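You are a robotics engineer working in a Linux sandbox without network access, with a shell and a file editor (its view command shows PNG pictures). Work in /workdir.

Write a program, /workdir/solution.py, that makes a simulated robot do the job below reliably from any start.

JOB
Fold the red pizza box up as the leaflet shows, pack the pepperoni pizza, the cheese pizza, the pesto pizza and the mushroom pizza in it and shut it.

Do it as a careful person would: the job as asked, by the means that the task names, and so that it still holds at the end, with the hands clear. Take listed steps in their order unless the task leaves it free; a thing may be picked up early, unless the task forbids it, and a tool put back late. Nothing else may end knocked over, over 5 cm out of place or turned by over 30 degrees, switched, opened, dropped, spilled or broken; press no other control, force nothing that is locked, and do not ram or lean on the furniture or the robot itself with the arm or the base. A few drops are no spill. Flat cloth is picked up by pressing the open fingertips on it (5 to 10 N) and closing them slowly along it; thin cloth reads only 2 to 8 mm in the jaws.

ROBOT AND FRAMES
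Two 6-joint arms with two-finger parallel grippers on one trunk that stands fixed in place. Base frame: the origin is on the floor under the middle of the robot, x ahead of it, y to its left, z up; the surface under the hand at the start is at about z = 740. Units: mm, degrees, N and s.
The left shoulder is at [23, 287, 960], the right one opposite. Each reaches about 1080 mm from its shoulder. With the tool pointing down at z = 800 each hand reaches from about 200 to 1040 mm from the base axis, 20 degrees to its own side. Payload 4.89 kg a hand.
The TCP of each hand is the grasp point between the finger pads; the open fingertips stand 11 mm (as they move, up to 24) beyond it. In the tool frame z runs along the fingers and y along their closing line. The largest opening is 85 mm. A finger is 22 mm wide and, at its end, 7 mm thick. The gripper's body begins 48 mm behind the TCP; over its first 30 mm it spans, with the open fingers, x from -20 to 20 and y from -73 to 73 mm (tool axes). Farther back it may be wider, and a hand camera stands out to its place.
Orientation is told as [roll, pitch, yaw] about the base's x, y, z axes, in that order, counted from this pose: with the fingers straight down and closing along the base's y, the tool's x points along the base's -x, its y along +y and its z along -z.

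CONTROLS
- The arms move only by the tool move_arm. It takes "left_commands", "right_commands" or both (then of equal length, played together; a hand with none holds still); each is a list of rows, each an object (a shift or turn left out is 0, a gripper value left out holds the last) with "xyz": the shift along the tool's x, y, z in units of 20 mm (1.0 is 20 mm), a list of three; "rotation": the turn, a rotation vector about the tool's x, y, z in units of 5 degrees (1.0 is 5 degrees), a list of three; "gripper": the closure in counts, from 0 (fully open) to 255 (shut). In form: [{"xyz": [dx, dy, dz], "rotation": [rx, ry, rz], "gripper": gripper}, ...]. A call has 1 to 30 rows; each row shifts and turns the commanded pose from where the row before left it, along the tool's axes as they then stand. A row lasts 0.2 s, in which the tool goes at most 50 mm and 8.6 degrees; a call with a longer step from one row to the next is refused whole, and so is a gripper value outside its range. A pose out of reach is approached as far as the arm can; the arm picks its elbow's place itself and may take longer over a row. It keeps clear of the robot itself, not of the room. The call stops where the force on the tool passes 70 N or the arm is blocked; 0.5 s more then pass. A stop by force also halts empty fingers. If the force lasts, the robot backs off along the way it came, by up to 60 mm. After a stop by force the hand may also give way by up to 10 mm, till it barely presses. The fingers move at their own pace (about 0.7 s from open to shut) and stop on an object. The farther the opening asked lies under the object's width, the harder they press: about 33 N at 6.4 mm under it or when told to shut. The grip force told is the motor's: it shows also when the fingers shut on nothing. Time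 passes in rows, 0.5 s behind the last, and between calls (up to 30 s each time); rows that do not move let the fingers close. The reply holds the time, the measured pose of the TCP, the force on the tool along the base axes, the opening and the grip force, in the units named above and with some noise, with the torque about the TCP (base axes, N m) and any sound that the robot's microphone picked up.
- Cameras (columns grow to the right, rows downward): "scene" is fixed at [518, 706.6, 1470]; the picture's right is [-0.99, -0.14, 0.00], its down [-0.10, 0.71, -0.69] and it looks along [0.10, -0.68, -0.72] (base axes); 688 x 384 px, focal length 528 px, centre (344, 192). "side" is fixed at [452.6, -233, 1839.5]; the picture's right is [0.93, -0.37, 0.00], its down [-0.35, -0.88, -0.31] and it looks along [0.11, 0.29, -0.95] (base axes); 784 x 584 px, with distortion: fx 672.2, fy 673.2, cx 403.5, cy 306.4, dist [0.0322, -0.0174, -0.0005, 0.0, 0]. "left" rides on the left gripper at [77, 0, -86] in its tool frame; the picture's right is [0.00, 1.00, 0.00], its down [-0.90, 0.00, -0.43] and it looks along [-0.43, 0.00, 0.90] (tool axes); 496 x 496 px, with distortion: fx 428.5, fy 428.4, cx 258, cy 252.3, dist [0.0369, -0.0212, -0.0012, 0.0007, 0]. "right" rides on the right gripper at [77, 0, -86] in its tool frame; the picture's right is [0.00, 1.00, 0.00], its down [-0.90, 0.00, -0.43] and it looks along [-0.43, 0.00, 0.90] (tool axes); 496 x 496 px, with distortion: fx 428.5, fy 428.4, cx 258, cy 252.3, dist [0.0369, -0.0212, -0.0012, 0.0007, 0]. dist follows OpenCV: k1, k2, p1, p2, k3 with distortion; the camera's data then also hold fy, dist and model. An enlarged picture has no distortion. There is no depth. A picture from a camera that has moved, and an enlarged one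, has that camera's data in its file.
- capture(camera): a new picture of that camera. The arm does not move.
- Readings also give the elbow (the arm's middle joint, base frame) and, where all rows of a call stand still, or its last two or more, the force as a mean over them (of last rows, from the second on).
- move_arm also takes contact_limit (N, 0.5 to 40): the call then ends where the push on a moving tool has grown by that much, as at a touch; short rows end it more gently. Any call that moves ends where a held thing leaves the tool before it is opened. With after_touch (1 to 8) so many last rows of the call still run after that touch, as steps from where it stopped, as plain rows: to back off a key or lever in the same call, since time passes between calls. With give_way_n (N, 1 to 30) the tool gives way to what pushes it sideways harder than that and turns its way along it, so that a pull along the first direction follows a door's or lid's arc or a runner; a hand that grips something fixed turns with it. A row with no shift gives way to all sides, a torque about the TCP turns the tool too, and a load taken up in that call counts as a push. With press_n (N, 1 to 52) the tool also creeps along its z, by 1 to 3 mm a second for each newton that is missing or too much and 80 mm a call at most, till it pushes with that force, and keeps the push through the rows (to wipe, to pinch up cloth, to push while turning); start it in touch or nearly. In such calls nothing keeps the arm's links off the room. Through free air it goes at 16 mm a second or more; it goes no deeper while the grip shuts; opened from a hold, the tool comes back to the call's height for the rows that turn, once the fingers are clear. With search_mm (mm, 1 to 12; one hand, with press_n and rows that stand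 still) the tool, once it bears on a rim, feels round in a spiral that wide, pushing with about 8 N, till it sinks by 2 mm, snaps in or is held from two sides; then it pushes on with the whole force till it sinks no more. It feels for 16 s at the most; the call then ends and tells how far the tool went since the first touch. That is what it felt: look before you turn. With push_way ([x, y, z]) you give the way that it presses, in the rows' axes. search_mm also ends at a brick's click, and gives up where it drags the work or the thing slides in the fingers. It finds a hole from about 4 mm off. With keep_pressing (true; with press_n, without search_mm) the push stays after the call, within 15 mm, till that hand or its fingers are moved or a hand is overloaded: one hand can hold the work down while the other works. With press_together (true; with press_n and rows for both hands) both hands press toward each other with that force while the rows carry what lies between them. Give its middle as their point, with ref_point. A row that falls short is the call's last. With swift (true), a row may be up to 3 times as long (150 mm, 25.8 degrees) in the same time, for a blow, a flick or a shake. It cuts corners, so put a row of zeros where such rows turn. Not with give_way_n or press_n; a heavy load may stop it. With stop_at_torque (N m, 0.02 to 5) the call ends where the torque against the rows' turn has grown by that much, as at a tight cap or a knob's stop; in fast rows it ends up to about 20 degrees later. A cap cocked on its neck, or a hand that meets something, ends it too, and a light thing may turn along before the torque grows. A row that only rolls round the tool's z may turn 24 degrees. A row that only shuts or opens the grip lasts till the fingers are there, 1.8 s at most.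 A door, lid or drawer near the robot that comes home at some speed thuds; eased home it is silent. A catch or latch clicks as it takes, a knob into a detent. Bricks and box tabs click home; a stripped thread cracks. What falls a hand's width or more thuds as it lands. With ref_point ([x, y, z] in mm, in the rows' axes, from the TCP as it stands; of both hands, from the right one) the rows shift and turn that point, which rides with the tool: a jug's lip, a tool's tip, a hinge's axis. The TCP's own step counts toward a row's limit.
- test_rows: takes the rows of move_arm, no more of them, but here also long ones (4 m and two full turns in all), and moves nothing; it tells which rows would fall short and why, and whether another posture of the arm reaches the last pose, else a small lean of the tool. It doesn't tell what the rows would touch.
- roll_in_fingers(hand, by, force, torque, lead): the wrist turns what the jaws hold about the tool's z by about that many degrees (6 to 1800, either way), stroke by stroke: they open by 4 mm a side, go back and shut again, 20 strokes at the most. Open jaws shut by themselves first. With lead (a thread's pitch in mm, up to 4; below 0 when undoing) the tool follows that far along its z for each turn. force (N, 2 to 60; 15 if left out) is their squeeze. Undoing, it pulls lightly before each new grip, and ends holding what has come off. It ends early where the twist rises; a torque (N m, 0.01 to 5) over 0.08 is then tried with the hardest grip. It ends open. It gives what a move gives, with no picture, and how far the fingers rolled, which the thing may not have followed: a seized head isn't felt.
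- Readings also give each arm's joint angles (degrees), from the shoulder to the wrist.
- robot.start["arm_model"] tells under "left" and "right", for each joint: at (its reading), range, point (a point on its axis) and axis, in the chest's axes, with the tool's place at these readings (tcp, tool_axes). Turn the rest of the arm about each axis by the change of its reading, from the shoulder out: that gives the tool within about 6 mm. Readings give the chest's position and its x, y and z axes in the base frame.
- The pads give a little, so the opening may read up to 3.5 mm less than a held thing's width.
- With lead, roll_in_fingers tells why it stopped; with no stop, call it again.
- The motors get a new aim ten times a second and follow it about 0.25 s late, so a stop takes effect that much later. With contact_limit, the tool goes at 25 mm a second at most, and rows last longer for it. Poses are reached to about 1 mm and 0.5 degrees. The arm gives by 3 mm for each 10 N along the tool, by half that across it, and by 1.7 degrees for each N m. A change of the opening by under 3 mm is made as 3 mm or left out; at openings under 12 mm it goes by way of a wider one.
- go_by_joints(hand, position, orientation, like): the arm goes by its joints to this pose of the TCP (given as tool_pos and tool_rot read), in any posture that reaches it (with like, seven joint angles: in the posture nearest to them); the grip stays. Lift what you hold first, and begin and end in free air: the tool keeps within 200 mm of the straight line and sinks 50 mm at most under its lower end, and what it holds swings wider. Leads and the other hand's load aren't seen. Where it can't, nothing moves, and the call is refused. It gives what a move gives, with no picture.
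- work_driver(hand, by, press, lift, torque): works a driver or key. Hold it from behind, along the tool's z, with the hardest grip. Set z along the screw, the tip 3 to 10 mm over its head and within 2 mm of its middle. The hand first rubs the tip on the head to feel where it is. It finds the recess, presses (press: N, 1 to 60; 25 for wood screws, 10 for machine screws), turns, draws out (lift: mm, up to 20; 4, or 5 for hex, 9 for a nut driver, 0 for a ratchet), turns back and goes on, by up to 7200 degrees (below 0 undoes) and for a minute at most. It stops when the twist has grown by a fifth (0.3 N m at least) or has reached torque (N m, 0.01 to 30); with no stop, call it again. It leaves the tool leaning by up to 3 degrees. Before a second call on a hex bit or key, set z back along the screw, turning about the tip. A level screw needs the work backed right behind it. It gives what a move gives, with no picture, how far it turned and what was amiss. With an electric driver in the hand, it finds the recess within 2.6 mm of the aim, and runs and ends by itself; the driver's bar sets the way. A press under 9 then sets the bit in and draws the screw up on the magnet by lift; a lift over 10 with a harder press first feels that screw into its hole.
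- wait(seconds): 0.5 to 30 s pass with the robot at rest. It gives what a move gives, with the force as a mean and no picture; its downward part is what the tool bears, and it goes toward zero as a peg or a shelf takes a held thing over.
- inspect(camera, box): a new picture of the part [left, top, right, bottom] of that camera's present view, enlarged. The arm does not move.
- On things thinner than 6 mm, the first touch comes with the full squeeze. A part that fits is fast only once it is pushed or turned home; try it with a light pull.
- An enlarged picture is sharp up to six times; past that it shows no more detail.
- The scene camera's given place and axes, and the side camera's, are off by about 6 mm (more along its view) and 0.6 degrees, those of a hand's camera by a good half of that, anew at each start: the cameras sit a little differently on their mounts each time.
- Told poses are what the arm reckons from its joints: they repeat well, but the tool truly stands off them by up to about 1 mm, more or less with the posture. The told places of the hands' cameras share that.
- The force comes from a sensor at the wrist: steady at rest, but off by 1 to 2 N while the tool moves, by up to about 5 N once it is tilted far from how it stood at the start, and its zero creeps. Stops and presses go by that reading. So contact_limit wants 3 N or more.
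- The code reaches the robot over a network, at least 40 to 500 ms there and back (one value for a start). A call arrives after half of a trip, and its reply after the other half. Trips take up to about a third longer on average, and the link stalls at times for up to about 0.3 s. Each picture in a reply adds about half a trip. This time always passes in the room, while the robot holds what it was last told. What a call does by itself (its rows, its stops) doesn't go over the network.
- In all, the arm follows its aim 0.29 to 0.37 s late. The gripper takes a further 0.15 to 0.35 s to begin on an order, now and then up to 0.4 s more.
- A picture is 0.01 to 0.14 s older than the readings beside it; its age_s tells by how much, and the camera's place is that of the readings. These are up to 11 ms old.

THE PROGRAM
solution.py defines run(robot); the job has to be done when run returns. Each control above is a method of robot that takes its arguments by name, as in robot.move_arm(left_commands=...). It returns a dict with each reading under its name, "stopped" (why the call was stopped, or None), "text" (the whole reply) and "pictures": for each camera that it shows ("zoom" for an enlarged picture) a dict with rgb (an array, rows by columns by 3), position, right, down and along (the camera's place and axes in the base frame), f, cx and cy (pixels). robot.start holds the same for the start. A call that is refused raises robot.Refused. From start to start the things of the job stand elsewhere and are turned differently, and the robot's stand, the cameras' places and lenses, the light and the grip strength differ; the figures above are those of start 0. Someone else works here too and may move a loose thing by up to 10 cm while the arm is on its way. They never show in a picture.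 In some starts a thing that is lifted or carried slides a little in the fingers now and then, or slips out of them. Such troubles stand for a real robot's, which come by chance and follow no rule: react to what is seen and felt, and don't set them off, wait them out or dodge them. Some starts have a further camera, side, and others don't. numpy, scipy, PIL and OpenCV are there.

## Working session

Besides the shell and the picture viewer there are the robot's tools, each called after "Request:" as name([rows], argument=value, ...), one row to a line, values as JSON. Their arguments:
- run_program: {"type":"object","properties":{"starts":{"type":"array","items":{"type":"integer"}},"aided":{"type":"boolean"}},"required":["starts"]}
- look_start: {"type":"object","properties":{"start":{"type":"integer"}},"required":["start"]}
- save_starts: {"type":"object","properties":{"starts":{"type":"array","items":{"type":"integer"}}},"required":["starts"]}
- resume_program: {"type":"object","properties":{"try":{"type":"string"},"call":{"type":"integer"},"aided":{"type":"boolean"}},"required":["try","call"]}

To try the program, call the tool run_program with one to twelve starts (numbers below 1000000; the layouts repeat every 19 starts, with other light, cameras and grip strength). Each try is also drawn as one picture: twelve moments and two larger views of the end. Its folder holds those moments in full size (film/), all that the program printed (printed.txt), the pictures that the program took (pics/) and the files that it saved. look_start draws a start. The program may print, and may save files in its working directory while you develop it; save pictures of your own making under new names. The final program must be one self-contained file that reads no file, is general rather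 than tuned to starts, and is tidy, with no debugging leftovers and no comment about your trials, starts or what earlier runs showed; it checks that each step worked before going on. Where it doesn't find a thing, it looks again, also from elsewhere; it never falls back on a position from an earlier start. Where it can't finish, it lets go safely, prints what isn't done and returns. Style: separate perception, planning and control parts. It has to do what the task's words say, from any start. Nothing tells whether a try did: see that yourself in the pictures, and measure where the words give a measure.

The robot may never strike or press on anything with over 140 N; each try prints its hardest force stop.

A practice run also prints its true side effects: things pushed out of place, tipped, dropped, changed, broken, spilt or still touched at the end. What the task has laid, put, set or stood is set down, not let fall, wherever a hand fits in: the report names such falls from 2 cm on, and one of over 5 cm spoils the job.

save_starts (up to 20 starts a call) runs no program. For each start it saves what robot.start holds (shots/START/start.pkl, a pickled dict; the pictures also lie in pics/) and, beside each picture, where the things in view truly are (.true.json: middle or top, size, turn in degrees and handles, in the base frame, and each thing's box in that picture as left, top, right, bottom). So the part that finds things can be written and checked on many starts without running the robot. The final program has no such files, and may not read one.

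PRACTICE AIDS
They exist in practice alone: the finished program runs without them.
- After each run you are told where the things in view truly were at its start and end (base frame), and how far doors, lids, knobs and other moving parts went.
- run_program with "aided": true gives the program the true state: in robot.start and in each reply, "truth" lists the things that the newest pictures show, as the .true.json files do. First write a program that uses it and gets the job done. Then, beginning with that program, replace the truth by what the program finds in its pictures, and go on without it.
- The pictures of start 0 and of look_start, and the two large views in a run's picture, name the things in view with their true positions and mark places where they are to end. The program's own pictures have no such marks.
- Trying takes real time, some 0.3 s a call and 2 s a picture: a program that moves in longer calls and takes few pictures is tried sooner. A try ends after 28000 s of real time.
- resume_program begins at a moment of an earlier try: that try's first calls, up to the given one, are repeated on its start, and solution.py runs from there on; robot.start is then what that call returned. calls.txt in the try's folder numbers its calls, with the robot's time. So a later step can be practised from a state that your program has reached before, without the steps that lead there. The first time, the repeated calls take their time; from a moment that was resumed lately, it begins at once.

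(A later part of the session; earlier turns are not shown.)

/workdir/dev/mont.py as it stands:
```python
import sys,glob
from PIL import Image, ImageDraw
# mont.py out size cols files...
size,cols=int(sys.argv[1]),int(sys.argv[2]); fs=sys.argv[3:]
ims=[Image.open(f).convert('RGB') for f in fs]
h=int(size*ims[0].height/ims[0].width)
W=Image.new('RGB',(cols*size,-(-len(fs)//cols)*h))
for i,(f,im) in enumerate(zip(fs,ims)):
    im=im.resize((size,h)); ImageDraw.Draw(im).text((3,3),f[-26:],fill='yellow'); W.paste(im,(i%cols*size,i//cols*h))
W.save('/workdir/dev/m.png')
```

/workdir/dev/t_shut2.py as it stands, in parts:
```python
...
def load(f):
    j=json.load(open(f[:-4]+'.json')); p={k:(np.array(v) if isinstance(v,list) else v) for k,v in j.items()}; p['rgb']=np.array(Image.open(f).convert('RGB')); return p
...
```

```bash
cd /workdir; cat src/10_geometry.py src/40_planning.py
```

```text
"""Fold the red pizza box as its leaflet shows, pack the four pizzas in it and shut it.

One hand pins the card to the table while the other folds.  Creases spring back to
about 0.6 of the angle they were bent to, so panels that must stand by themselves are
bent well past square.  The lid's flap is left springy: tucked in, it holds the lid shut.

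Parts: geometry, box model, perception, planning, control, the job.  Units: mm, degrees, N.
"""
import re
from collections import namedtuple
from functools import partial
from itertools import product, takewhile

import cv2
import numpy as np
from scipy import ndimage
from scipy.spatial.transform import Rotation

# ======================================================================================
# Geometry
# ======================================================================================

HANDS = ("left", "right")
OWN_SIDE = {"left": 1, "right": -1}
X, Y, Z = np.eye(3)
DOWN = np.diag([-1.0, 1.0, -1.0])       # tool axes: fingers down, closing along y
SHUT = 0.0                              # opening that asks for fully shut fingers
FINGER_HALF = 11.0                      # half the width of a finger
CAMERA_AT = np.array([77.0, 0.0, -86.0])
CAMERA_ALONG = np.array([-0.43, 0.0, 0.903])

# A waypoint of a hand; opening (mm) and step (mm a row) may be left out.
Pose = namedtuple("Pose", "pos rot opening step", defaults=(None, None))


class Trouble(Exception):
    """A step cannot be finished."""


def vec(*parts):
    return np.array(parts, float)


def cos_sin(angle):
    return np.cos(np.radians(angle)), np.sin(np.radians(angle))


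def turn(axis, angle):
    return Rotation.from_rotvec(np.radians(angle) * np.asarray(axis, float)).as_matrix()


def wrap(angle):
    return (angle + 180.0) % 360.0 - 180.0


def apart(points, other):
    """The distance as seen from above."""
    return np.linalg.norm((points - other)[..., :2], axis=-1)


def sweep(start, end, step):
    """Values after start up to end, evenly spaced and at most step apart."""
    return np.linspace(start, end, max(1, int(np.ceil(abs(end - start) / step))) + 1)[1:]


def tip_reach(opening):
    """How far the fingertips stand beyond the TCP; the fingers swing on 57 mm links."""
    return 24.0 - 57.0 * (0.9945 - np.sqrt(1.0 - ((opening / 2.0 - 6.0) / 57.0) ** 2))


def fingertip(x=0.0, side=0, opening=SHUT):
    """A point of the fingertips in the tool frame; side picks the finger at +y or -y."""
    return vec(x, side * opening / 2.0, tip_reach(opening) if opening else 24.0)


class Frame:
    """An upright frame on the table: the origin and a turn about z."""

    def __init__(self, origin, yaw):
        self.origin, self.yaw, self.axes = np.array(origin, float), float(yaw), turn(Z, yaw)

    def to_base(self, points):
        return self.origin + np.asarray(points, float) @ self.axes.T

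    def to_local(self, points):
        return (np.asarray(points, float) - self.origin) @ self.axes

    def place(self, point, rot, tool_point=fingertip(), opening=None, step=None):
        """The pose that puts tool_point on point, with the tool's axes rot (in this frame)."""
        rot = self.axes @ rot
        return Pose(self.to_base(point) - rot @ tool_point, rot, opening, step)


def camera_pose(target, distance, yaw=0.0, tilt=0.0, opening=None):
    """The pose whose hand camera has target a little above the middle of its picture."""
    rot = turn(Z, yaw) @ turn(Y, tilt) @ DOWN
    sight = rot @ turn(Y, 9.0) @ CAMERA_ALONG
    return Pose(target - distance * sight - rot @ CAMERA_AT, rot, opening)


# ======================================================================================
# Planning: where to look
# ======================================================================================

SHOULDERS = {hand: vec(60, 420 * OWN_SIDE[hand], 960) for hand in HANDS}
PARKED = {"left": Pose(vec(480, 450, 1100), DOWN), "right": Pose(vec(480, -330, 1100), DOWN)}
WRIST_BEHIND, WRIST_REACH = 265.0, 875.0

# Spots on the table (x, y) for the left and the right camera; each round looks elsewhere.
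SURVEYS = (((500, 200), (500, -250)), ((480, 460), (600, 20)), ((650, 60), (680, -380)), ((420, 380), (400, -120)))

# Views that tell a camera's seat: the spot along the blank, distance, yaw and tilt.
SEAT_VIEWS = ((-40, 330, -75, 5), (180, 330, -75, 20), (70, 460, 0, 15),
              (180, 330, 75, 5), (-40, 330, 75, 20), (70, 380, 0, -10))


def wrist_span(hand, pose):
    return pose.pos - WRIST_BEHIND * pose.rot[:, 2] - SHOULDERS[hand]


def within_reach(hand, pose):
    """The pose, drawn back level toward the shoulder where it is too far from it."""
    span = wrist_span(hand, pose)
    allowed = np.sqrt(WRIST_REACH ** 2 - span[2] ** 2)
    excess = max(0.0, 1.0 - allowed / np.linalg.norm(span[:2]))
    return pose._replace(pos=pose.pos - excess * span * [1, 1, 0])


def lifted(hand, pose, height):
    """The pose taken straight up to at least this height."""
    return within_reach(hand, Pose(vec(*pose.pos[:2], max(pose.pos[2], height)), pose.rot))


def view_from(hand, target, distance, yaw=0.0, tilt=15.0, opening=85.0):
    return within_reach(hand, camera_pose(target, distance, yaw, tilt, opening))


# ======================================================================================
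# Planning: sliding the flat blank to where both hands can work on it
# ======================================================================================

# Two shut grippers cage the blank by inner corners on its opposite flanks (+1 right, -1 left):
# the notch between back ear and wing, or the nook between front ear and inner wall.
# entry leads from the finger's spot in the corner to where it is set down on the table.
Corner = namedtuple("Corner", "spot entry")
NOTCH = {s: Corner((s * 106.0, 138.8, -1.0), (s * 20.0, 10.0, 0.0)) for s in (1, -1)}
NOOK = {s: Corner((s * 91.0, -142.6, -1.0), (s * 12.0, -12.0, 0.0)) for s in (1, -1)}
Cage = namedtuple("Cage", "left right spin")
CAGES = [Cage(left[s], right[-s], spin) for left, right in ((NOTCH, NOOK), (NOOK, NOTCH), (NOTCH, NOTCH))
         for s in (1, -1) for spin in (0.0, 180.0)]
Slide = namedtuple("Slide", "cage route whole")


def cage_pose(frame, hand, cage, out=0.0, up=0.0):
    """A hand in the cage (out = 0) or clear of it (out = 1)."""
    spot, entry = getattr(cage, hand)
    return frame.place(vec(*spot) + out * vec(*entry) + up * Z, turn(Z, cage.spin) @ DOWN, opening=SHUT)


def stretch(cage, frame):
    return max(np.linalg.norm(wrist_span(hand, cage_pose(frame, hand, cage))) for hand in HANDS)


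def cage_suits(room, cage, frame, out=0.0):
    """Whether the hands are side by side, within reach and over bare table."""
    left, right = (cage_pose(frame, hand, cage, out).pos for hand in HANDS)
    return (left[1] - right[1] > 130.0 and abs(wrap(frame.yaw + cage.spin)) < 125.0
            and stretch(cage, frame) < WRIST_REACH + 15.0 and room(vec(left, right)).min() > 2.0 + 12.0 * out)


def crowding(room, frame, wanted):
    lack = np.maximum(wanted - room(frame.to_base(MARK_POINT[::3])), 0.0)
    return lack.max() ** 2 + np.mean(lack ** 2)


def slide_route(start, goal, detour):
    middle = vec(0, 70, 0)
    first, last = start.to_base(middle), goal.to_base(middle)
    frames = []
    for part in sweep(0.0, 1.0, 1.0 / 20):
        yaw = (1.0 - part) * wrap(start.yaw)
        at = first + part * (last - first) + np.sin(np.pi * part) * detour
        frames.append(Frame(at - turn(Z, yaw) @ middle, yaw))
    return frames


def plan_slide(room, start, cages):
    """Takes the blank, clear of other things, as far toward lying with its lid to the left as one cage can."""
    wish = vec(590.0, 40.0, start.origin[2])
    places = [Frame(wish + [x, y, 0], 0.0) for x in range(-20, 31, 10) for y in range(-20, 141, 10)]
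    goal = min(places, key=lambda frame: crowding(room, frame, 55.0) + np.linalg.norm(frame.origin - wish))
    cages = [cage for cage in cages if cage_suits(room, cage, start, 1.0)]
    best = (np.inf, None)
    for detour in [vec(x, y, 0) for x in range(-80, 81, 20) for y in range(-80, 141, 20)]:
        route = slide_route(start, goal, detour)
        bother = np.linalg.norm(detour) + sum(crowding(room, frame, 35.0) for frame in route)
        for cage in cages if bother < best[0] else []:
            leg = list(takewhile(lambda frame: cage_suits(room, cage, frame), route))
            cost = bother + 200.0 * (len(route) - len(leg)) + 0.1 * max(stretch(cage, f) for f in [start] + leg)
            if leg and cost < best[0]:
                best = (cost, Slide(cage, leg, len(leg) == len(route)))
    return best[1]


# ======================================================================================
# Planning: the folds, in the box's frame
# ======================================================================================

def leaning(hand, lean):
    """Tool axes with the camera on the hand's own side and the body leaning out to it."""
    return turn(X, -lean * OWN_SIDE[hand]) @ turn(Z, -90 * OWN_SIDE[hand]) @ DOWN


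def pin_pose(frame, hand, y, height):
    """The shut fingers leaning over the spot on the floor that they pin down."""
    return frame.place((0, y + OWN_SIDE[hand] * 0.65 * max(height - 10, 0), height),
                       leaning(hand, 35), fingertip(FINGER_HALF), SHUT)


class EdgeLift:
    """Lifts a flat panel by pushing a finger against its edge and leaning it in under.

    edge is where the finger pushes and outward that edge's normal; the edge lies length
    along way from the crease that is to bend.
    """

    def __init__(self, frame, edge, outward, rot, way, length):
        self.frame, self.edge, self.outward, self.rot = frame, vec(*edge, 0), vec(*outward, 0), rot
        self.way, self.length = vec(*way, 0), length
        self.corner = fingertip() - FINGER_HALF * (rot.T @ self.outward)

    def _swing(self, angle):
        c, s = cos_sin(angle)
        return (c - 1.0) * self.way + s * Z

    def beside(self, gap, height):
        return self.frame.place(self.edge + gap * self.outward + height * Z, self.rot, self.corner, SHUT)

    def raised(self, angle):
        edge = self.edge + self.length * self._swing(angle)
        lean = turn(np.cross(Z, self.outward), np.clip(1.8 * (edge[2] - 1.0), 0.0, 35.0))
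        return self.frame.place(edge, lean @ self.rot, self.corner - Z, SHUT, 4.0)

    def left_off(self, angle):
        """The finger drawn straight out from the raised edge."""
        pose = self.raised(angle)
        return pose._replace(pos=pose.pos + 14.0 * self.push_back(angle))

    def push_back(self, angle):
        """The way in which the edge pushes back on the finger."""
        return self.frame.axes @ (self.outward + (self.outward @ self.way) * self._swing(angle))

    def gap(self, corner):
        """How far outside the flat edge the finger's corner stands."""
        return (self.frame.to_local(corner) - self.edge) @ self.outward


def side_lift(frame, s):
    return EdgeLift(frame, (s * (SIDE_X + SIDE_HEIGHT), -10), (s, 0), DOWN, (s, 0), SIDE_HEIGHT)


def front_lift(frame):
    return EdgeLift(frame, (0, -173), (0, -1), leaning("right", 0), (0, -1), 173 - WALL_Y)


def back_lift(frame):
    return EdgeLift(frame, (-LID_HALF - WING_WIDTH, WALL_Y + 95), (-1, 0), DOWN, (0, 1), 95.0)


def side_pose(frame, s, angle, y=45.0, up=0.0):
    """The finger behind the side (s: +1 right, -1 left) that is bent by angle."""
    c, sine = cos_sin(angle)
    if angle <= 90:
        x, z = SIDE_HEIGHT * c + SKIN * sine, max(SIDE_HEIGHT * sine - 17, 1.0)
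    else:
        x, z = 33 * c + SKIN * sine, SKIN + 33 * sine - SKIN * c
    return frame.place((s * (SIDE_X + x), y, z + up), DOWN, fingertip(s * FINGER_HALF), SHUT)


def ear_pose(frame, s, end, angle, height=14.0):
    """The finger behind the ear (end: +1 back, -1 front) that is bent by angle."""
    c, sine = cos_sin(angle)
    along, behind = vec(-s * sine, end * c, 0), vec(s * c, end * sine, 0)
    bulk = max(FINGER_HALF * abs(c) + 5.8 * abs(sine), 7 * abs(c) + 12.7 * abs(sine))
    at = vec(s * SIDE_X, end * EAR_Y, height) + (30 if end > 0 else 33) * along + (SKIN + bulk) * behind
    return frame.place(at, DOWN, opening=SHUT)


def front_pose(frame, y, z, step=6.0):
    return frame.place((0, y, z), leaning("right", 0), fingertip(-FINGER_HALF), SHUT, step)


def front_roll_path(frame):
    """Stands the raised front wall up, then rolls its top and its inner half over the ears.

    Breaking the top's crease pushes the ears in, so the wall is let back once to free them.
    """
    top = SKIN + WALL_HEIGHT

    def stand(angles):
        return [front_pose(frame, -WALL_Y - SKIN - 86.5 * c, min(86.5 * s - 10, 75))
                for c, s in map(cos_sin, angles)]

    def tip_over(angles):
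        return [front_pose(frame, -WALL_Y + 38 * s - SKIN * c, top + 38 * c + SKIN * s, 4.0)
                for c, s in map(cos_sin, angles)]

    hang = [front_pose(frame, INNER_WALL_Y + 2 * FINGER_HALF + 26 * c + SKIN * s, top - 26 * s + SKIN * c, 2.0)
            for c, s in map(cos_sin, range(0, 76, 15))]
    return (stand(range(20, 91, 10)) + tip_over((15, 30, 45, 60, 75, 45, 15)) + stand((90, 80, 80, 80, 90))
            + tip_over(range(15, 91, 15)) + hang)


def wall_pinch_pose(frame, y, z, opening, tilt=0.0, asked=None, step=None):
    """The open gripper astride the front wall, given by the tip of its outer finger."""
    return frame.place((0, y, z), turn(X, tilt) @ DOWN, fingertip(0, -1, opening),
                       opening if asked is None else asked, step)


def wall_gather_path(frame):
    """With one finger behind the front wall, the other sweeps the inner half down to it."""
    path = []
    for angle, radius in ((10, 27), (20, 27), (30, 28), (40, 30), (50, 32), (60, 34), (65, 36)):
        c, s = cos_sin(angle)
        tilt = max(0.0, 25.0 * (1.0 - angle / 60.0))
        y, z = INNER_WALL_Y + radius * c + SKIN * s, SKIN + WALL_HEIGHT - radius * s + SKIN * c
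        opening = (y + 88.0) / cos_sin(tilt)[0]
        path.append(wall_pinch_pose(frame, -88, z - opening * cos_sin(tilt)[1], opening, tilt))
    return path


def lid_carry_pose(frame, radius, angle):
    """The leaning finger under the lid, which stands out straight from the back wall."""
    c, s = cos_sin(angle)
    return frame.place((0, WALL_Y + SKIN + radius * c, radius * s), leaning("left", 45),
                       fingertip(-FINGER_HALF), SHUT)


def lid_axes(slope):
    """The ways along the lid, and out of its inner face, when it stands at this slope."""
    c, s = cos_sin(slope)
    return vec(0, c, s), vec(0, -s, c)


def lid_crease(slope):
    """The middle of the lid's crease; it rides on the back wall, which stops upright."""
    return vec(0, WALL_Y, SKIN) + WALL_HEIGHT * lid_axes(min(slope, 90.0))[0]


def wing_pose(frame, s, slope, at, roll, opening, tool_point=None, tilt=0.0):
    """The gripper reaching down along the lid at the crease of a wing.

    at: outward from the crease, out of the lid's face, and up the lid.
    roll: the angle of the closing line from the outward way.
    """
    along, face = lid_axes(slope)
    c, sine = cos_sin(roll)
    closing = c * s * X + sine * face
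    rot = turn(X, -tilt) @ np.column_stack([np.cross(closing, along), -closing, -along])
    point = lid_crease(slope) + (LID_HALF + at[0]) * s * X + at[1] * face + at[2] * along
    return frame.place(point, rot, fingertip(0, 0, opening) if tool_point is None else tool_point, opening)


def wing_pinch_pose(frame, s, slope, angle, opening=3.0, up=126.0, radius=24.0):
    """The fingers on both faces of a wing that is bent by angle."""
    c, sine = cos_sin(angle)
    pose = wing_pose(frame, s, slope, (radius * c, radius * sine, up), 90 + angle, opening)
    return pose._replace(opening=SHUT) if opening <= 3.0 else pose


WING_STRADDLE = 19.0    # how far in from the wing's crease the lower finger backs the lid


def wing_straddle_pose(frame, s, slope, out, height, roll, opening, up=128.0):
    """The open gripper astride lid and wing, given by the corner of its lower finger."""
    return wing_pose(frame, s, slope, (out, height, up), roll, opening,
                     fingertip(s * FINGER_HALF, 1, opening), tilt=8.0)


def wing_squeeze_path(frame, s, slope):
    """With one finger under the lid, the other's corner sweeps the wing over by its face."""
    path = []
    for c, sine in map(cos_sin, (50, 65, 80, 95, 110, 125, 135)):
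        across = vec(26 * c + SKIN * sine + WING_STRADDLE, 26 * sine - SKIN * c + SKIN)
        roll = min(90.0, np.degrees(np.arctan2(across[1], across[0])))
        path += [wing_straddle_pose(frame, s, slope, -WING_STRADDLE, -SKIN, roll, np.linalg.norm(across))] * 3
    return path


def flap_pinch_pose(frame, slope, angle, opening=3.0, radius=9.0, raised=0.0):
    """The fingers on both faces of the flap that is bent by angle; the lid dips meanwhile."""
    slope = slope - 8.0 * angle / 90.0 + raised
    along, face = lid_axes(slope)
    c, s = cos_sin(angle)
    way, closing = c * along + s * face, c * face - s * along
    pose = frame.place(lid_crease(slope) + LID_LENGTH * along + radius * way,
                       np.column_stack([np.cross(closing, way), -closing, -way]),
                       fingertip(0, 0, opening), opening)
    return pose._replace(opening=SHUT) if opening <= 3.0 else pose


def lid_push_pose(frame, slope, up, off=SKIN):
    """The leaning finger on the lid's outer face, this far up from the lid's crease."""
    along, face = lid_axes(slope)
    rot = leaning("left", 45)
    corner = FINGER_HALF * np.clip(5.0 * (rot.T @ face)[0], -1.0, 1.0)
    return frame.place(lid_crease(slope) + up * along - off * face, rot, fingertip(corner), SHUT)


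def back_stop_pose(frame, y, z):
    return frame.place((0, y, z), leaning("left", 20), fingertip(-FINGER_HALF), SHUT)


def front_hold_pose(frame, y, z):
    return frame.place((0, y, z), leaning("right", 18), opening=SHUT)


def lid_press_pose(frame, gap, up, opening, tilt=8.0, off=0.0):
    """The open gripper's rear finger on the lid, which stands gap degrees short of level."""
    along, face = lid_axes(180.0 - gap)
    return frame.place(lid_crease(90.0) + up * along - (SKIN + off) * face, turn(X, tilt) @ DOWN,
                       fingertip(0, 1, opening), opening)


def flap_tuck_pose(frame, gap, angle, inward=0.0, opening=50.0, radius=18.0):
    """The front finger bends the flap in to angle while the rear one keeps the lid down."""
    along, face = lid_axes(180.0 - gap)
    c, s = cos_sin(angle)
    out, below = radius * c + SKIN * s, radius * s - SKIN * c
    tilt = np.degrees(np.arcsin((below + SKIN) / opening)) - gap
    return frame.place(lid_crease(90.0) + (LID_LENGTH + out) * along + below * face + inward * Y,
                       turn(X, tilt) @ DOWN, fingertip(0, -1, opening), opening)


# ======================================================================================
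# Planning: the pizzas
# ======================================================================================

PLACES = {"pepperoni": (31, 33), "cheese": (-31, 33), "pesto": (31, -29), "mushroom": (-31, -29)}
OFF_PLACE = 6.0         # how far from its place a packed pizza may lie
ASIDE = vec(0, -150, 0)     # bare table before the box, where the front wall lay
PIZZA_SEARCH = ((0, -360), (0, -40), (-200, -480), (200, -480), (-200, -150), (200, -150), (0, 380))
PICK_OPENING, HOLD_OPENING, FREE_OPENING = 68.0, 48.0, 64.0
LOW, HIGH = 35.0, 56.0  # heights at which a pizza is carried over other pizzas and over the box's wall
GRIP_DEPTH = 13.0       # how far below a pizza's top the fingertips reach


def pizza_pose(top, yaw, above=0.0, opening=None):
    """The fingers round a pizza whose top's middle is this far above top."""
    return Pose(top + (above - GRIP_DEPTH + tip_reach(PIZZA_WIDTH)) * Z, turn(Z, yaw) @ DOWN, opening)


def place_of(frame, name):
    return frame.to_base((*PLACES[name], CARD + PIZZA_HEIGHT))


def over_wall(frame, top):
    """Whether a pizza seen at top is too near a wall of the box to lie flat beside it."""
    return abs(np.abs(frame.to_local(top)[:2]).max() - EAR_Y) < 21.0


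def off_wall(frame, point):
    """The point, moved so far from the nearest wall of the box that a finger passes it."""
    local = frame.to_local(point)
    axis = np.abs(local[:2]).argmax()
    beyond = abs(local[axis]) - EAR_Y
    local[axis] = np.sign(local[axis]) * (EAR_Y + np.sign(beyond) * max(abs(beyond), FINGER_HALF + 8.0))
    return frame.to_base(local)


def next_pizza(frame, pizzas, astray):
    """The pizza to move next, if any, and whether its place is free of the others."""
    todo = [name for name in PLACES
            if name == astray or name not in pizzas or apart(pizzas[name], place_of(frame, name)) > OFF_PLACE]
    todo.sort(key=lambda name: name != astray)
    for name in todo:
        if all(apart(pizzas[other], place_of(frame, name)) > PIZZA_WIDTH for other in set(pizzas) - {name}):
            return name, True
    return next(iter(todo), None), False


def plan_grip(is_free, top, liked, turns, failed):
    """The yaw, one of these turns from liked and away from those that failed, at which both fingers find room."""
    patch = vec(*[(x, y, -PIZZA_HEIGHT) for x in range(-14, 15, 4) for y in range(30, 45, 2)])

    def cost(yaw):
        room = min(is_free(top + patch @ turn(Z, yaw + side).T).mean() for side in (0, 180))
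        return abs(yaw - liked) / 1500.0 + 0.2 * sum(abs(wrap(2 * (yaw - other))) < 50 for other in failed) - room

    return min(liked + vec(*turns), key=cost)


def carry_path(frame, top, yaw, place, inside):
    """Takes a pizza to above its place, high only where it has to clear the front wall."""
    def at(point, bottom, turned):
        return pizza_pose(vec(*point[:2], frame.origin[2] + PIZZA_HEIGHT), turned, bottom)

    placed = frame.yaw + 45.0
    gate = frame.to_base((frame.to_local(place)[0], -140, 0))
    if frame.to_local(top)[1] > -140:
        height = LOW if inside else HIGH
        return [at(top, height, yaw), at(place, height, placed)]
    return [at(top, LOW, yaw), at(gate, LOW, placed), at(gate, HIGH, placed), at(place, HIGH, placed)]


def turning_pose(frame, spot, height, lean, flank=0, opening=None):
    """The fingers, leaning toward the box, across a pizza whose middle is at this height over spot.

    flank (+1, -1) shifts the pizza to one side of the pads, so that they stay off the table.
    """
    return frame.place((*spot[:2], height), leaning("left", lean),
                       fingertip(6.0 * flank, 0, PIZZA_WIDTH) - 3.5 * Z, opening)
```

```bash
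cd /workdir; cat src/50_control.py src/20_model.py; sed -n 295,360p src/60_job.py
```

```text
# ======================================================================================
# Control
# ======================================================================================

# mm a newton: away from the shoulder, across that, and up.
COMPLIANCE = vec((0.40, 0.0, 0.12), (0.0, 0.35, 0.0), (0.12, 0.0, 0.58))
ROW_SHIFT, ROW_TURN = 20.0, 5.0         # the units of a row
CREEP = 1.5             # mm a row at which a finger meets or rubs hard things without a knock


class Arms:
    """Moves the hands through poses in the base frame and keeps the newest readings."""

    def __init__(self, robot):
        self.robot = robot
        self.reading = robot.start
        self.clicks = 0
        self.aim = {hand: self.pose(hand) for hand in HANDS}
        self.unloaded = {hand: np.zeros(3) for hand in HANDS}
        self.loads = {}         # the force that each pressing hand is to bear

    def pose(self, hand):
        rot = Rotation.from_euler("xyz", self.reading[hand + "_tool_rot"], degrees=True)
        return Pose(vec(*self.reading[hand + "_tool_pos"]), rot.as_matrix() @ DOWN)

    def point(self, hand, tool_point):
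        pose = self.pose(hand)
        return pose.pos + pose.rot @ tool_point

    def force(self, hand):
        """The force on the tool, counted from the last zero_force."""
        raw = self.reading.get(hand + "_mean force", self.reading[hand + "_force"])
        return vec(*raw) - self.unloaded[hand]

    def zero_force(self, hand):
        self.unloaded[hand] = self.unloaded[hand] + self.force(hand)

    def opening(self, hand):
        return self.reading[hand + "_grip_width"]

    def wait(self, seconds):
        self.reading = self.robot.wait(seconds=seconds)

    def picture(self, camera):
        return self.robot.capture(camera=camera)["pictures"][camera]

    def move(self, hand, path, **options):
        self.move_together({hand: path}, **options)

    def move_together(self, paths, **options):
        stopped = self._run(paths, **options)
        if stopped:
            raise Trouble("the arm was stopped (%s)" % stopped)

    def touch(self, hand, pose, limit=3.0, step=CREEP):
        """Moves from rest toward pose until the hand meets something; tells whether it did."""
        self.anchor(hand)
        return self._run({hand: [pose]}, step=step, settle=0, contact_limit=limit) is not None

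    def nudge(self, hand, shift, step=6.0, **options):
        aim = self.aim[hand]
        self.move(hand, [Pose(aim.pos + shift, aim.rot, step=step)], **options)

    def grip(self, hand, opening):
        self.move(hand, [self.aim[hand]._replace(opening=opening)], settle=5)

    def give(self, hand, force):
        """How far the arm gives to a force on the tool."""
        out = (self.aim[hand].pos - SHOULDERS[hand]) * [1, 1, 0]
        axes = np.column_stack([out, np.cross(Z, out)]) / np.linalg.norm(out)
        axes = np.column_stack([axes, Z])
        return axes @ COMPLIANCE @ axes.T @ force

    def against(self, hand, pose, force):
        """The aim at which the hand stands at pose while this force acts on it."""
        return pose._replace(pos=pose.pos - self.give(hand, force))

    def bear(self, hand, force):
        """Loads a hand that is in touch until this force acts on it, and keeps it pressing."""
        for _ in range(4):
            missing = force - self.force(hand)
            if np.linalg.norm(missing) < 2.5:
                break
            self.nudge(hand, -self.give(hand, missing), step=4.0, settle=4)
        self.move(hand, [], settle=4, press_n=float(force[2]), keep_pressing=True,
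                  push_way=(self.aim[hand].rot.T @ -Z).tolist())
        self.loads[hand] = force

    def unload(self, hand):
        """Takes the load off a pressing hand and lifts it clear."""
        self.loads.pop(hand, None)
        self.nudge(hand, self.give(hand, self.force(hand)) + 10.0 * Z)
        self.anchor(hand)

    def anchor(self, hand):
        """Counts further moves from where the hand is read to stand."""
        self.aim[hand] = Pose(self.pose(hand).pos, self.aim[hand].rot)

    def _run(self, paths, step=40.0, settle=2, knocks=(), **options):
        """Runs each hand through its poses.  Returns why it stopped early, or None.

        Slow work that a knock has stopped is taken up again at a crawl, once for each place.
        """
        todo = self._fill_in(paths, step)
        for hand, poses in todo.items():
            poses += [poses[-1] if poses else self.aim[hand]] * settle
        count = len(poses)
        done = 0
        while done < count:
            rows = {hand + "_commands": self._rows(hand, poses[done:done + 30])
                    for hand, poses in todo.items()}
            self.reading = self.robot.move_arm(**rows, **options)
            text, stopped = self.reading["text"], self.reading["stopped"]
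            self.clicks += sum(line.count("click") for line in text.split("\n") if "heard" in line)
            if not stopped and "out of reach" not in text:
                done += 30
                continue
            if stopped and "as much as was asked" in stopped:
                for hand in todo:
                    self.anchor(hand)
                return stopped
            self.aim.update({hand: self.pose(hand) for hand in todo})
            if not (row := re.search(r"stopped in row (\d+)", stopped or "")):
                return stopped or "out of reach"
            done += int(row.group(1))
            if "left the tool" in stopped:
                continue
            rest = {hand: poses[max(done - 3, 0):] for hand, poses in todo.items()}
            pace = max(np.linalg.norm(poses[0].pos - poses[:2][-1].pos) for poses in rest.values())
            place = np.concatenate([poses[0].pos for poses in rest.values()])
            if options or pace > 8.0 or len(knocks) == 3 or any(np.abs(place - at).max() < 5.0 for at in knocks):
                return stopped
            for hand in set(self.loads) - set(todo):
                self.bear(hand, self.loads[hand])
            return self._run(rest, 1.0, 0, (*knocks, place))
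        return None

    def _fill_in(self, paths, step):
        """Cuts paths of equal length into poses one row apart, keeping the hands in step."""
        poses = {hand: [] for hand in paths}
        starts = [self.aim[hand] for hand in paths]
        for goals in zip(*paths.values()):
            legs = [(goal.pos - start.pos, Rotation.from_matrix(start.rot.T @ goal.rot).as_rotvec())
                    for start, goal in zip(starts, goals)]
            count = max(max(np.linalg.norm(shift) / (goal.step or step), np.degrees(np.linalg.norm(swing)) / 7.0)
                        for goal, (shift, swing) in zip(goals, legs))
            for hand, start, goal, (shift, swing) in zip(paths, starts, goals, legs):
                poses[hand] += [Pose(start.pos + part * shift,
                                     start.rot @ Rotation.from_rotvec(part * swing).as_matrix(), goal.opening)
                                for part in sweep(0.0, 1.0, 1.0 / max(count, 1.0))]
            starts = goals
        return poses

    def _rows(self, hand, poses):
        """Rounded rows; each makes up for the rounding of the one before."""
        rows = []
        for pose in poses:
            last = self.aim[hand]
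            shift = last.rot.T @ (pose.pos - last.pos)
            swing = Rotation.from_matrix(last.rot.T @ pose.rot).as_rotvec(degrees=True)
            xyz = np.round(shift * min(1.0, 49.0 / max(np.linalg.norm(shift), 1e-9)) / ROW_SHIFT, 2)
            rotation = np.round(swing * min(1.0, 8.5 / max(np.linalg.norm(swing), 1e-9)) / ROW_TURN, 2)
            rows.append({"xyz": xyz.tolist(), "rotation": rotation.tolist()})
            if pose.opening is not None:
                rows[-1]["gripper"] = int(np.clip(round((85.0 - pose.opening) * 3.0), 0, 255))
            self.aim[hand] = Pose(last.pos + last.rot @ xyz * ROW_SHIFT,
                                  last.rot @ Rotation.from_rotvec(rotation * ROW_TURN, degrees=True).as_matrix())
        return rows


# ======================================================================================
# Box model: x to the right, y toward the lid, origin on the table under the box's floor
# ======================================================================================

CARD = 2.6                  # thickness; the creases lie halfway through it
SKIN = CARD / 2.0
SIDE_X, SIDE_HEIGHT = 81.5, 41.0
EAR_Y = 83.3
WALL_Y, WALL_HEIGHT = 86.6, 40.9
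WALL_TOP = WALL_HEIGHT + CARD
LID_HALF, LID_LENGTH = 77.0, 163.0
WING_WIDTH = 32.0
INNER_WALL_Y = -79.4        # where the front wall's inner half stands once it is locked

# A panel turns up about its crease (a point on it) and reaches from there along way.
Panel = namedtuple("Panel", "parent crease way outline")


def _mirrored(half):
    return half + [(-x, y) for x, y in reversed(half)]


def _blank():
    lid, flap = WALL_Y + WALL_HEIGHT, WALL_Y + WALL_HEIGHT + LID_LENGTH
    panels = {
        "floor": Panel(None, (0, 0), (0, 1), _mirrored([(SIDE_X, -WALL_Y), (SIDE_X, WALL_Y)])),
        "front wall": Panel("floor", (0, -WALL_Y), (0, -1), _mirrored([(80, -WALL_Y), (80, -lid)])),
        "wall top": Panel("front wall", (0, -lid), (0, -1), _mirrored([(79, -lid), (79, -134.6)])),
        "inner wall": Panel("wall top", (0, -134.6), (0, -1), _mirrored(
            [(79, -134.6), (76, -173), (62, -173), (62, -176), (28, -176), (28, -173)])),
        "back wall": Panel("floor", (0, WALL_Y), (0, 1), _mirrored([(80, WALL_Y), (80, lid)])),
        "lid": Panel("back wall", (0, lid), (0, 1), _mirrored([(LID_HALF, lid), (LID_HALF, flap)])),
        "flap": Panel("lid", (0, flap), (0, 1), _mirrored([(71.3, flap), (60, 322.5)])),
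    }
    for hand in HANDS:
        s = -OWN_SIDE[hand]

        def add(name, parent, crease, way, outline):
            panels[hand + " " + name] = Panel(parent, (s * crease[0], crease[1]),
                                              (s * way[0], way[1]), [(s * x, y) for x, y in outline])

        add("side", "floor", (SIDE_X, 0), (1, 0),
            [(SIDE_X, -EAR_Y), (122, -EAR_Y), (122, EAR_Y), (SIDE_X, EAR_Y)])
        add("back ear", hand + " side", (0, EAR_Y), (0, 1),
            [(84.5, EAR_Y), (120, EAR_Y), (120, 111.8), (110, 131.8), (84.5, 131.8)])
        add("front ear", hand + " side", (0, -EAR_Y), (0, -1),
            [(84.5, -EAR_Y), (120, -EAR_Y), (120, -115.7), (110, -135.7), (84.5, -135.7)])
        add("wing", "lid", (LID_HALF, 0), (1, 0),
            [(LID_HALF, 134), (88, 139), (100, 152.5), (109, 170), (109, 270.7), (LID_HALF, 283.3)])
    return panels


PANELS = _blank()


class Box:
    """Where the box stands and how far each crease is bent (0 is flat)."""

    def __init__(self, frame, bends=None):
        self.frame = frame
        self.bends = dict(bends or {})

    def bent(self, bends):
        """A copy with these bends in place of the noted ones."""
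        return Box(self.frame, {**self.bends, **bends})

    def changed(self, names, change):
        """A copy, moved by change[:3] (x, y, yaw) and bent by the rest at the named creases."""
        frame = Frame(self.frame.origin + [change[0], change[1], 0.0], self.frame.yaw + change[2])
        bent = {name: self.bends.get(name, 0.0) + by for name, by in zip(names, change[3:])}
        return Box(frame, {**self.bends, **bent})

    def placements(self):
        """For each panel the (rotation, shift) from the flat blank's mid-plane to the base."""
        placed = {None: (self.frame.axes, self.frame.to_base(SKIN * Z))}
        for name, panel in PANELS.items():
            rot, shift = placed[panel.parent]
            crease = vec(*panel.crease, 0)
            bend = turn(vec(panel.way[1], -panel.way[0], 0), self.bends.get(name, 0.0))
            placed[name] = (rot @ bend, shift + rot @ (crease - bend @ crease))
        return placed

    def outlines(self, height=0.0):
        """The corners of every panel in the base frame, this far above its mid-plane."""
        placed = self.placements()
        return [vec(*[(x, y, height) for x, y in panel.outline]) @ placed[name][0].T + placed[name][1]
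                for name, panel in PANELS.items()]

    def raise_back_wall(self):
        """Creases the back wall by the lid, which is left standing out at a slope."""
        arms = self.arms
        self.park("right")
        self.unpin("left")
        self.look("right", 0, list(SIDES), 420.0)
        self.pin("right", 60, PIN_FORCE)
        slope = self.look_at_lid()
        for attempt in range(2 * TRIES):
            if slope < 8.0:
                self.lift("left", back_lift(self.frame), min(12.0 + 2.0 * attempt, 16.0), 54)
                arms.move("left", [self.frame.place((-150, 170, 200), DOWN)])
                self.box.bends["back wall"] = 20.0
            else:
                arms.move("left", [lid_carry_pose(self.frame, r, a)
                                   for r, a in ((300, 50), (280, 20), (260, 5), (215, 5))])
                arms.move("left", [lid_carry_pose(self.frame, 215, a) for a in (*sweep(5, 84, 6), 88, 92, 96, 100)])
                arms.wait(6.0)
                arms.move("left", [lid_carry_pose(self.frame, 215, a) for a in sweep(100, 36, 8)]
                          + [lid_carry_pose(self.frame, 280, 36), lid_carry_pose(self.frame, 330, 55)])
                self.box.bends["back wall"] = 42.0
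            slope = self.look_at_lid()
            if slope > 34.0:
                arms.bear("right", LIGHT_PIN_FORCE * Z)
                return
        raise Trouble("the back wall does not stay up")

    def behind_lid(self, x):
        return self.frame.place((x, 330, 260), turn(X, -45) @ DOWN)

    def fold_wing(self, name, s):
        """Rolls the wing up between the fingers, then squeezes it over onto the lid."""
        arms = self.arms
        slope = self.look_at_lid([wing for wing in WINGS if wing in self.box.bends])
        for _ in range(TRIES + 1):
            frame, bend = self.frame, self.box.bends.get(name, 0.0)
            arms.move("left", [self.behind_lid(100 * s)], settle=0)
            if bend < 35.0:
                arms.move("left", [wing_pinch_pose(frame, s, slope, 0, 70, up) for up in (230, 124)])
                arms.move("left", [wing_pinch_pose(frame, s, slope, 0)], settle=6)
                if arms.opening("left") > 1.0:
                    arms.move("left", [wing_pinch_pose(frame, s, slope, a) for a in sweep(0, 100, 7)])
                    arms.wait(3.0)
                    arms.move("left", [wing_pinch_pose(frame, s, slope, a) for a in sweep(100, 58, 7)])
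                    bend = 56.0
                arms.move("left", [wing_pinch_pose(frame, s, slope, bend, 24)], settle=4)
                arms.move("left", [wing_pinch_pose(frame, s, slope, bend, 24, 170),
                                   wing_pinch_pose(frame, s, slope, bend, 24, 190, 60)])
            else:
                def astride(out, height, roll, opening, up=128.0, raised=0.0):
                    return wing_straddle_pose(frame, s, slope + raised, out, height, roll, opening, up)

                def backing(roll, opening):
                    return astride(-WING_STRADDLE, -SKIN, roll, opening, raised=5.0)

                arms.move("left", [astride(30, -20, 40, 72, 190), astride(30, -20, 40, 72),
                                   astride(-WING_STRADDLE, -20, 40, 72)])
                arms.move("left", [backing(40, 72)])
                arms.move("left", wing_squeeze_path(frame, s, slope + 5.0))
                for asked in (14.0, 10.0, 6.0):
                    if arms.opening("left") > 13.0:
                        arms.move("left", [backing(90, 13.0)._replace(opening=asked)], settle=5)
                arms.wait(8.0)
                bend = 96.0 if arms.opening("left") < 15.0 else 75.0
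                arms.move("left", [backing(90, opening) for opening in (20, 30, 40, 50, 50, 50)]
```

```bash
cd /workdir; for n in 340 342 361 363 365; do python3 -c "
import json;j=json.load(open('runs/080_start254/pics/${n}_right.json'));print($n,j['position'],j['along'],j['right'])"; done; tail -50 runs/080_start254/calls.txt | cut -c1-200; python3 dev/mont.py 496 2 runs/080_start254/pics/{340,342,361,363}_right.png
```

```text
340 [533.8, 117.4, 1160.1] [0.1813, -0.0017, -0.9834] [0.0113, 0.9999, 0.0003]
342 [586.2, 108.6, 1018.9] [0.0086, -0.0035, -1.0] [0.0024, 1.0, -0.0035]
361 [533.3, 119.3, 1160.1] [0.1803, -0.0025, -0.9836] [0.0152, 0.9999, 0.0003]
363 [586.9, 108.8, 1018.5] [0.0024, -0.0039, -1.0] [0.0001, 1.0, -0.0039]
365 [642.1, -222.9, 1275.7] [0.0072, 0.0006, -1.0] [0.0016, 1.0, 0.0006]
279 818.4 s wait
280 821.4 s move_arm
281 823.1 s move_arm
282 824.7 s move_arm
283 826.8 s move_arm
284 826.9 s capture
285 830.7 s move_arm
286 832.9 s move_arm
287 835.5 s move_arm
288 839.5 s move_arm
289 843.0 s move_arm
290 843.1 s capture
291 846.2 s move_arm
292 846.3 s capture
293 849.8 s move_arm
294 849.9 s capture
295 852.8 s move_arm
296 852.9 s capture
297 856.2 s move_arm
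298 861.5 s move_arm
299 863.9 s move_arm
300 866.3 s move_arm
301 867.5 s move_arm
302 870.4 s move_arm
303 871.4 s move_arm
304 873.6 s move_arm
305 877.2 s move_arm
306 879.8 s move_arm
307 882.0 s move_arm
308 884.2 s move_arm
309 886.8 s move_arm
310 886.8 s capture
311 889.1 s move_arm
312 889.2 s capture
313 892.7 s move_arm
314 892.8 s capture
315 895.7 s move_arm
316 895.8 s capture
317 899.0 s move_arm
318 899.1 s capture
319 901.9 s move_arm
320 901.9 s capture
321 905.6 s move_arm
322 905.7 s capture
323 908.2 s move_arm
324 908.3 s capture
325 911.8 s move_arm
326 911.9 s capture
327 913.7 s move_arm
328 915.1 s move_arm
```

View /workdir/dev/m.png

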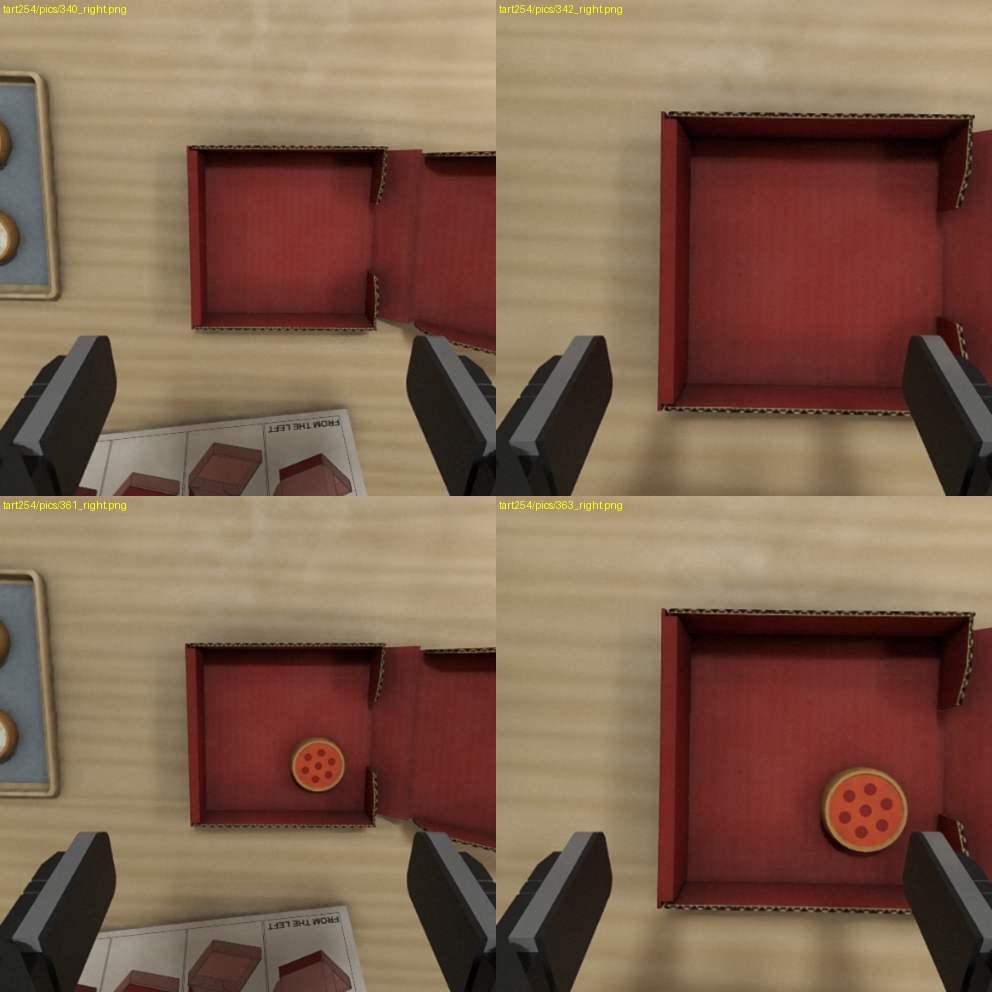

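```bash
cd /workdir; cat build.sh; ls dev; head -80 runs/080_start254/calls.txt | awk '{printf "%s:%s:%s ",$1,$2,$4} END{print ""}'; ls runs | tail -45 | tr '\n' ' '; cat dev/*dev*.py src/9* 2>/dev/null | head -120
```

```text
#!/bin/bash
# build.sh final | build.sh FIRST LAST [STATE]
cd /workdir
python3 - "$@" <<'PY'
import glob,sys
s='\n\n\n'.join(open(f).read().strip('\n') for f in sorted(glob.glob('src/*.py')))+'\n'
if sys.argv[1]!='final':
    s+='\nFIRST,LAST,STATE,FINE=%s,%s,%r,%r\n'%(sys.argv[1],sys.argv[2],(sys.argv+[''])[3],(sys.argv+['',''])[4])+open('dev/wrap.py').read()
compile(s,'solution.py','exec'); open('solution.py','w').write(s)
PY
collect.py
data.py
e1.py
e10.py
e11.py
e12.py
e13.py
e14.py
e15.py
e16.py
e17.py
e18.py
e19.py
e2.py
e20.py
e21.py
e22.py
e23.py
e24.py
e3.py
e4.py
e5.py
e6.py
e7.py
e8.py
e9.py
ed.py
exp_slide.py
hist.pkl
lib0.py
m.png
m1.py
m2.py
mont.py
outl.py
seats.pkl
showgrip.py
solution_067.py
solution_068.py
solution_075.py
solution_080.py
src_068
src_075
src_080
t_chart.py
t_cost.py
t_crust.py
t_expo.py
t_grip.py
t_hist.py
t_shut.py
t_shut2.py
t_shut3.py
t_stray.py
topviews.py
wrap.py
x_drop.py
1:2.6:move_arm 2:2.6:capture 3:2.8:capture 4:6.1:move_arm 5:6.1:capture 6:6.3:capture 7:10.2:move_arm 8:13.7:move_arm 9:13.8:capture 10:16.1:move_arm 11:16.1:capture 12:19.6:move_arm 13:19.6:capture 14:23.1:move_arm 15:23.1:capture 16:25.4:move_arm 17:25.4:capture 18:29.1:move_arm 19:29.1:capture 20:33.0:move_arm 21:36.6:move_arm 22:36.6:capture 23:38.4:move_arm 24:40.9:move_arm 25:43.5:move_arm 26:46.6:move_arm 27:53.4:move_arm 28:60.1:move_arm 29:66.9:move_arm 30:73.7:move_arm 31:80.5:move_arm 32:87.3:move_arm 33:94.1:move_arm 34:100.8:move_arm 35:107.6:move_arm 36:114.4:move_arm 37:121.2:move_arm 38:128.0:move_arm 39:134.8:move_arm 40:141.6:move_arm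 41:145.9:move_arm 42:148.3:move_arm 43:150.3:move_arm 44:152.9:move_arm 45:156.2:move_arm 46:156.3:capture 47:158.6:move_arm 48:158.6:capture 49:162.0:move_arm 50:162.1:capture 51:165.6:move_arm 52:165.6:capture 53:167.5:move_arm 54:167.6:capture 55:171.2:move_arm 56:171.3:capture 57:175.9:move_arm 58:179.3:move_arm 59:179.4:capture 60:181.6:move_arm 61:181.7:capture 62:185.2:move_arm 63:185.2:capture 64:188.7:move_arm 65:188.7:capture 66:191.0:move_arm 67:191.1:capture 68:194.7:move_arm 69:194.8:capture 70:200.8:move_arm 71:203.0:move_arm 72:205.9:move_arm 73:207.7:move_arm 74:209.5:move_arm 75:211.0:move_arm 76:214.0:move_arm 77:214.0:capture 78:217.2:move_arm 79:218.9:move_arm 80:221.3:move_arm 
068_start220 068_start221 068_start224 068_start226 069_start18 070_start18 071_start10 072_start10 073_start17 074_start17 075_start228 075_start229 075_start230 075_start231 075_start232 075_start233 075_start234 075_start235 075_start236 075_start237 075_start238 075_start239 076_start233 076_start235 077_start128 077_start228 077_start233 077_start235 077_start8 078_start233 078_start235 078_start8 079_start233 080_start240 080_start241 080_start242 080_start243 080_start244 080_start245 080_start246 080_start247 080_start249 080_start252 080_start253 080_start254 
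```

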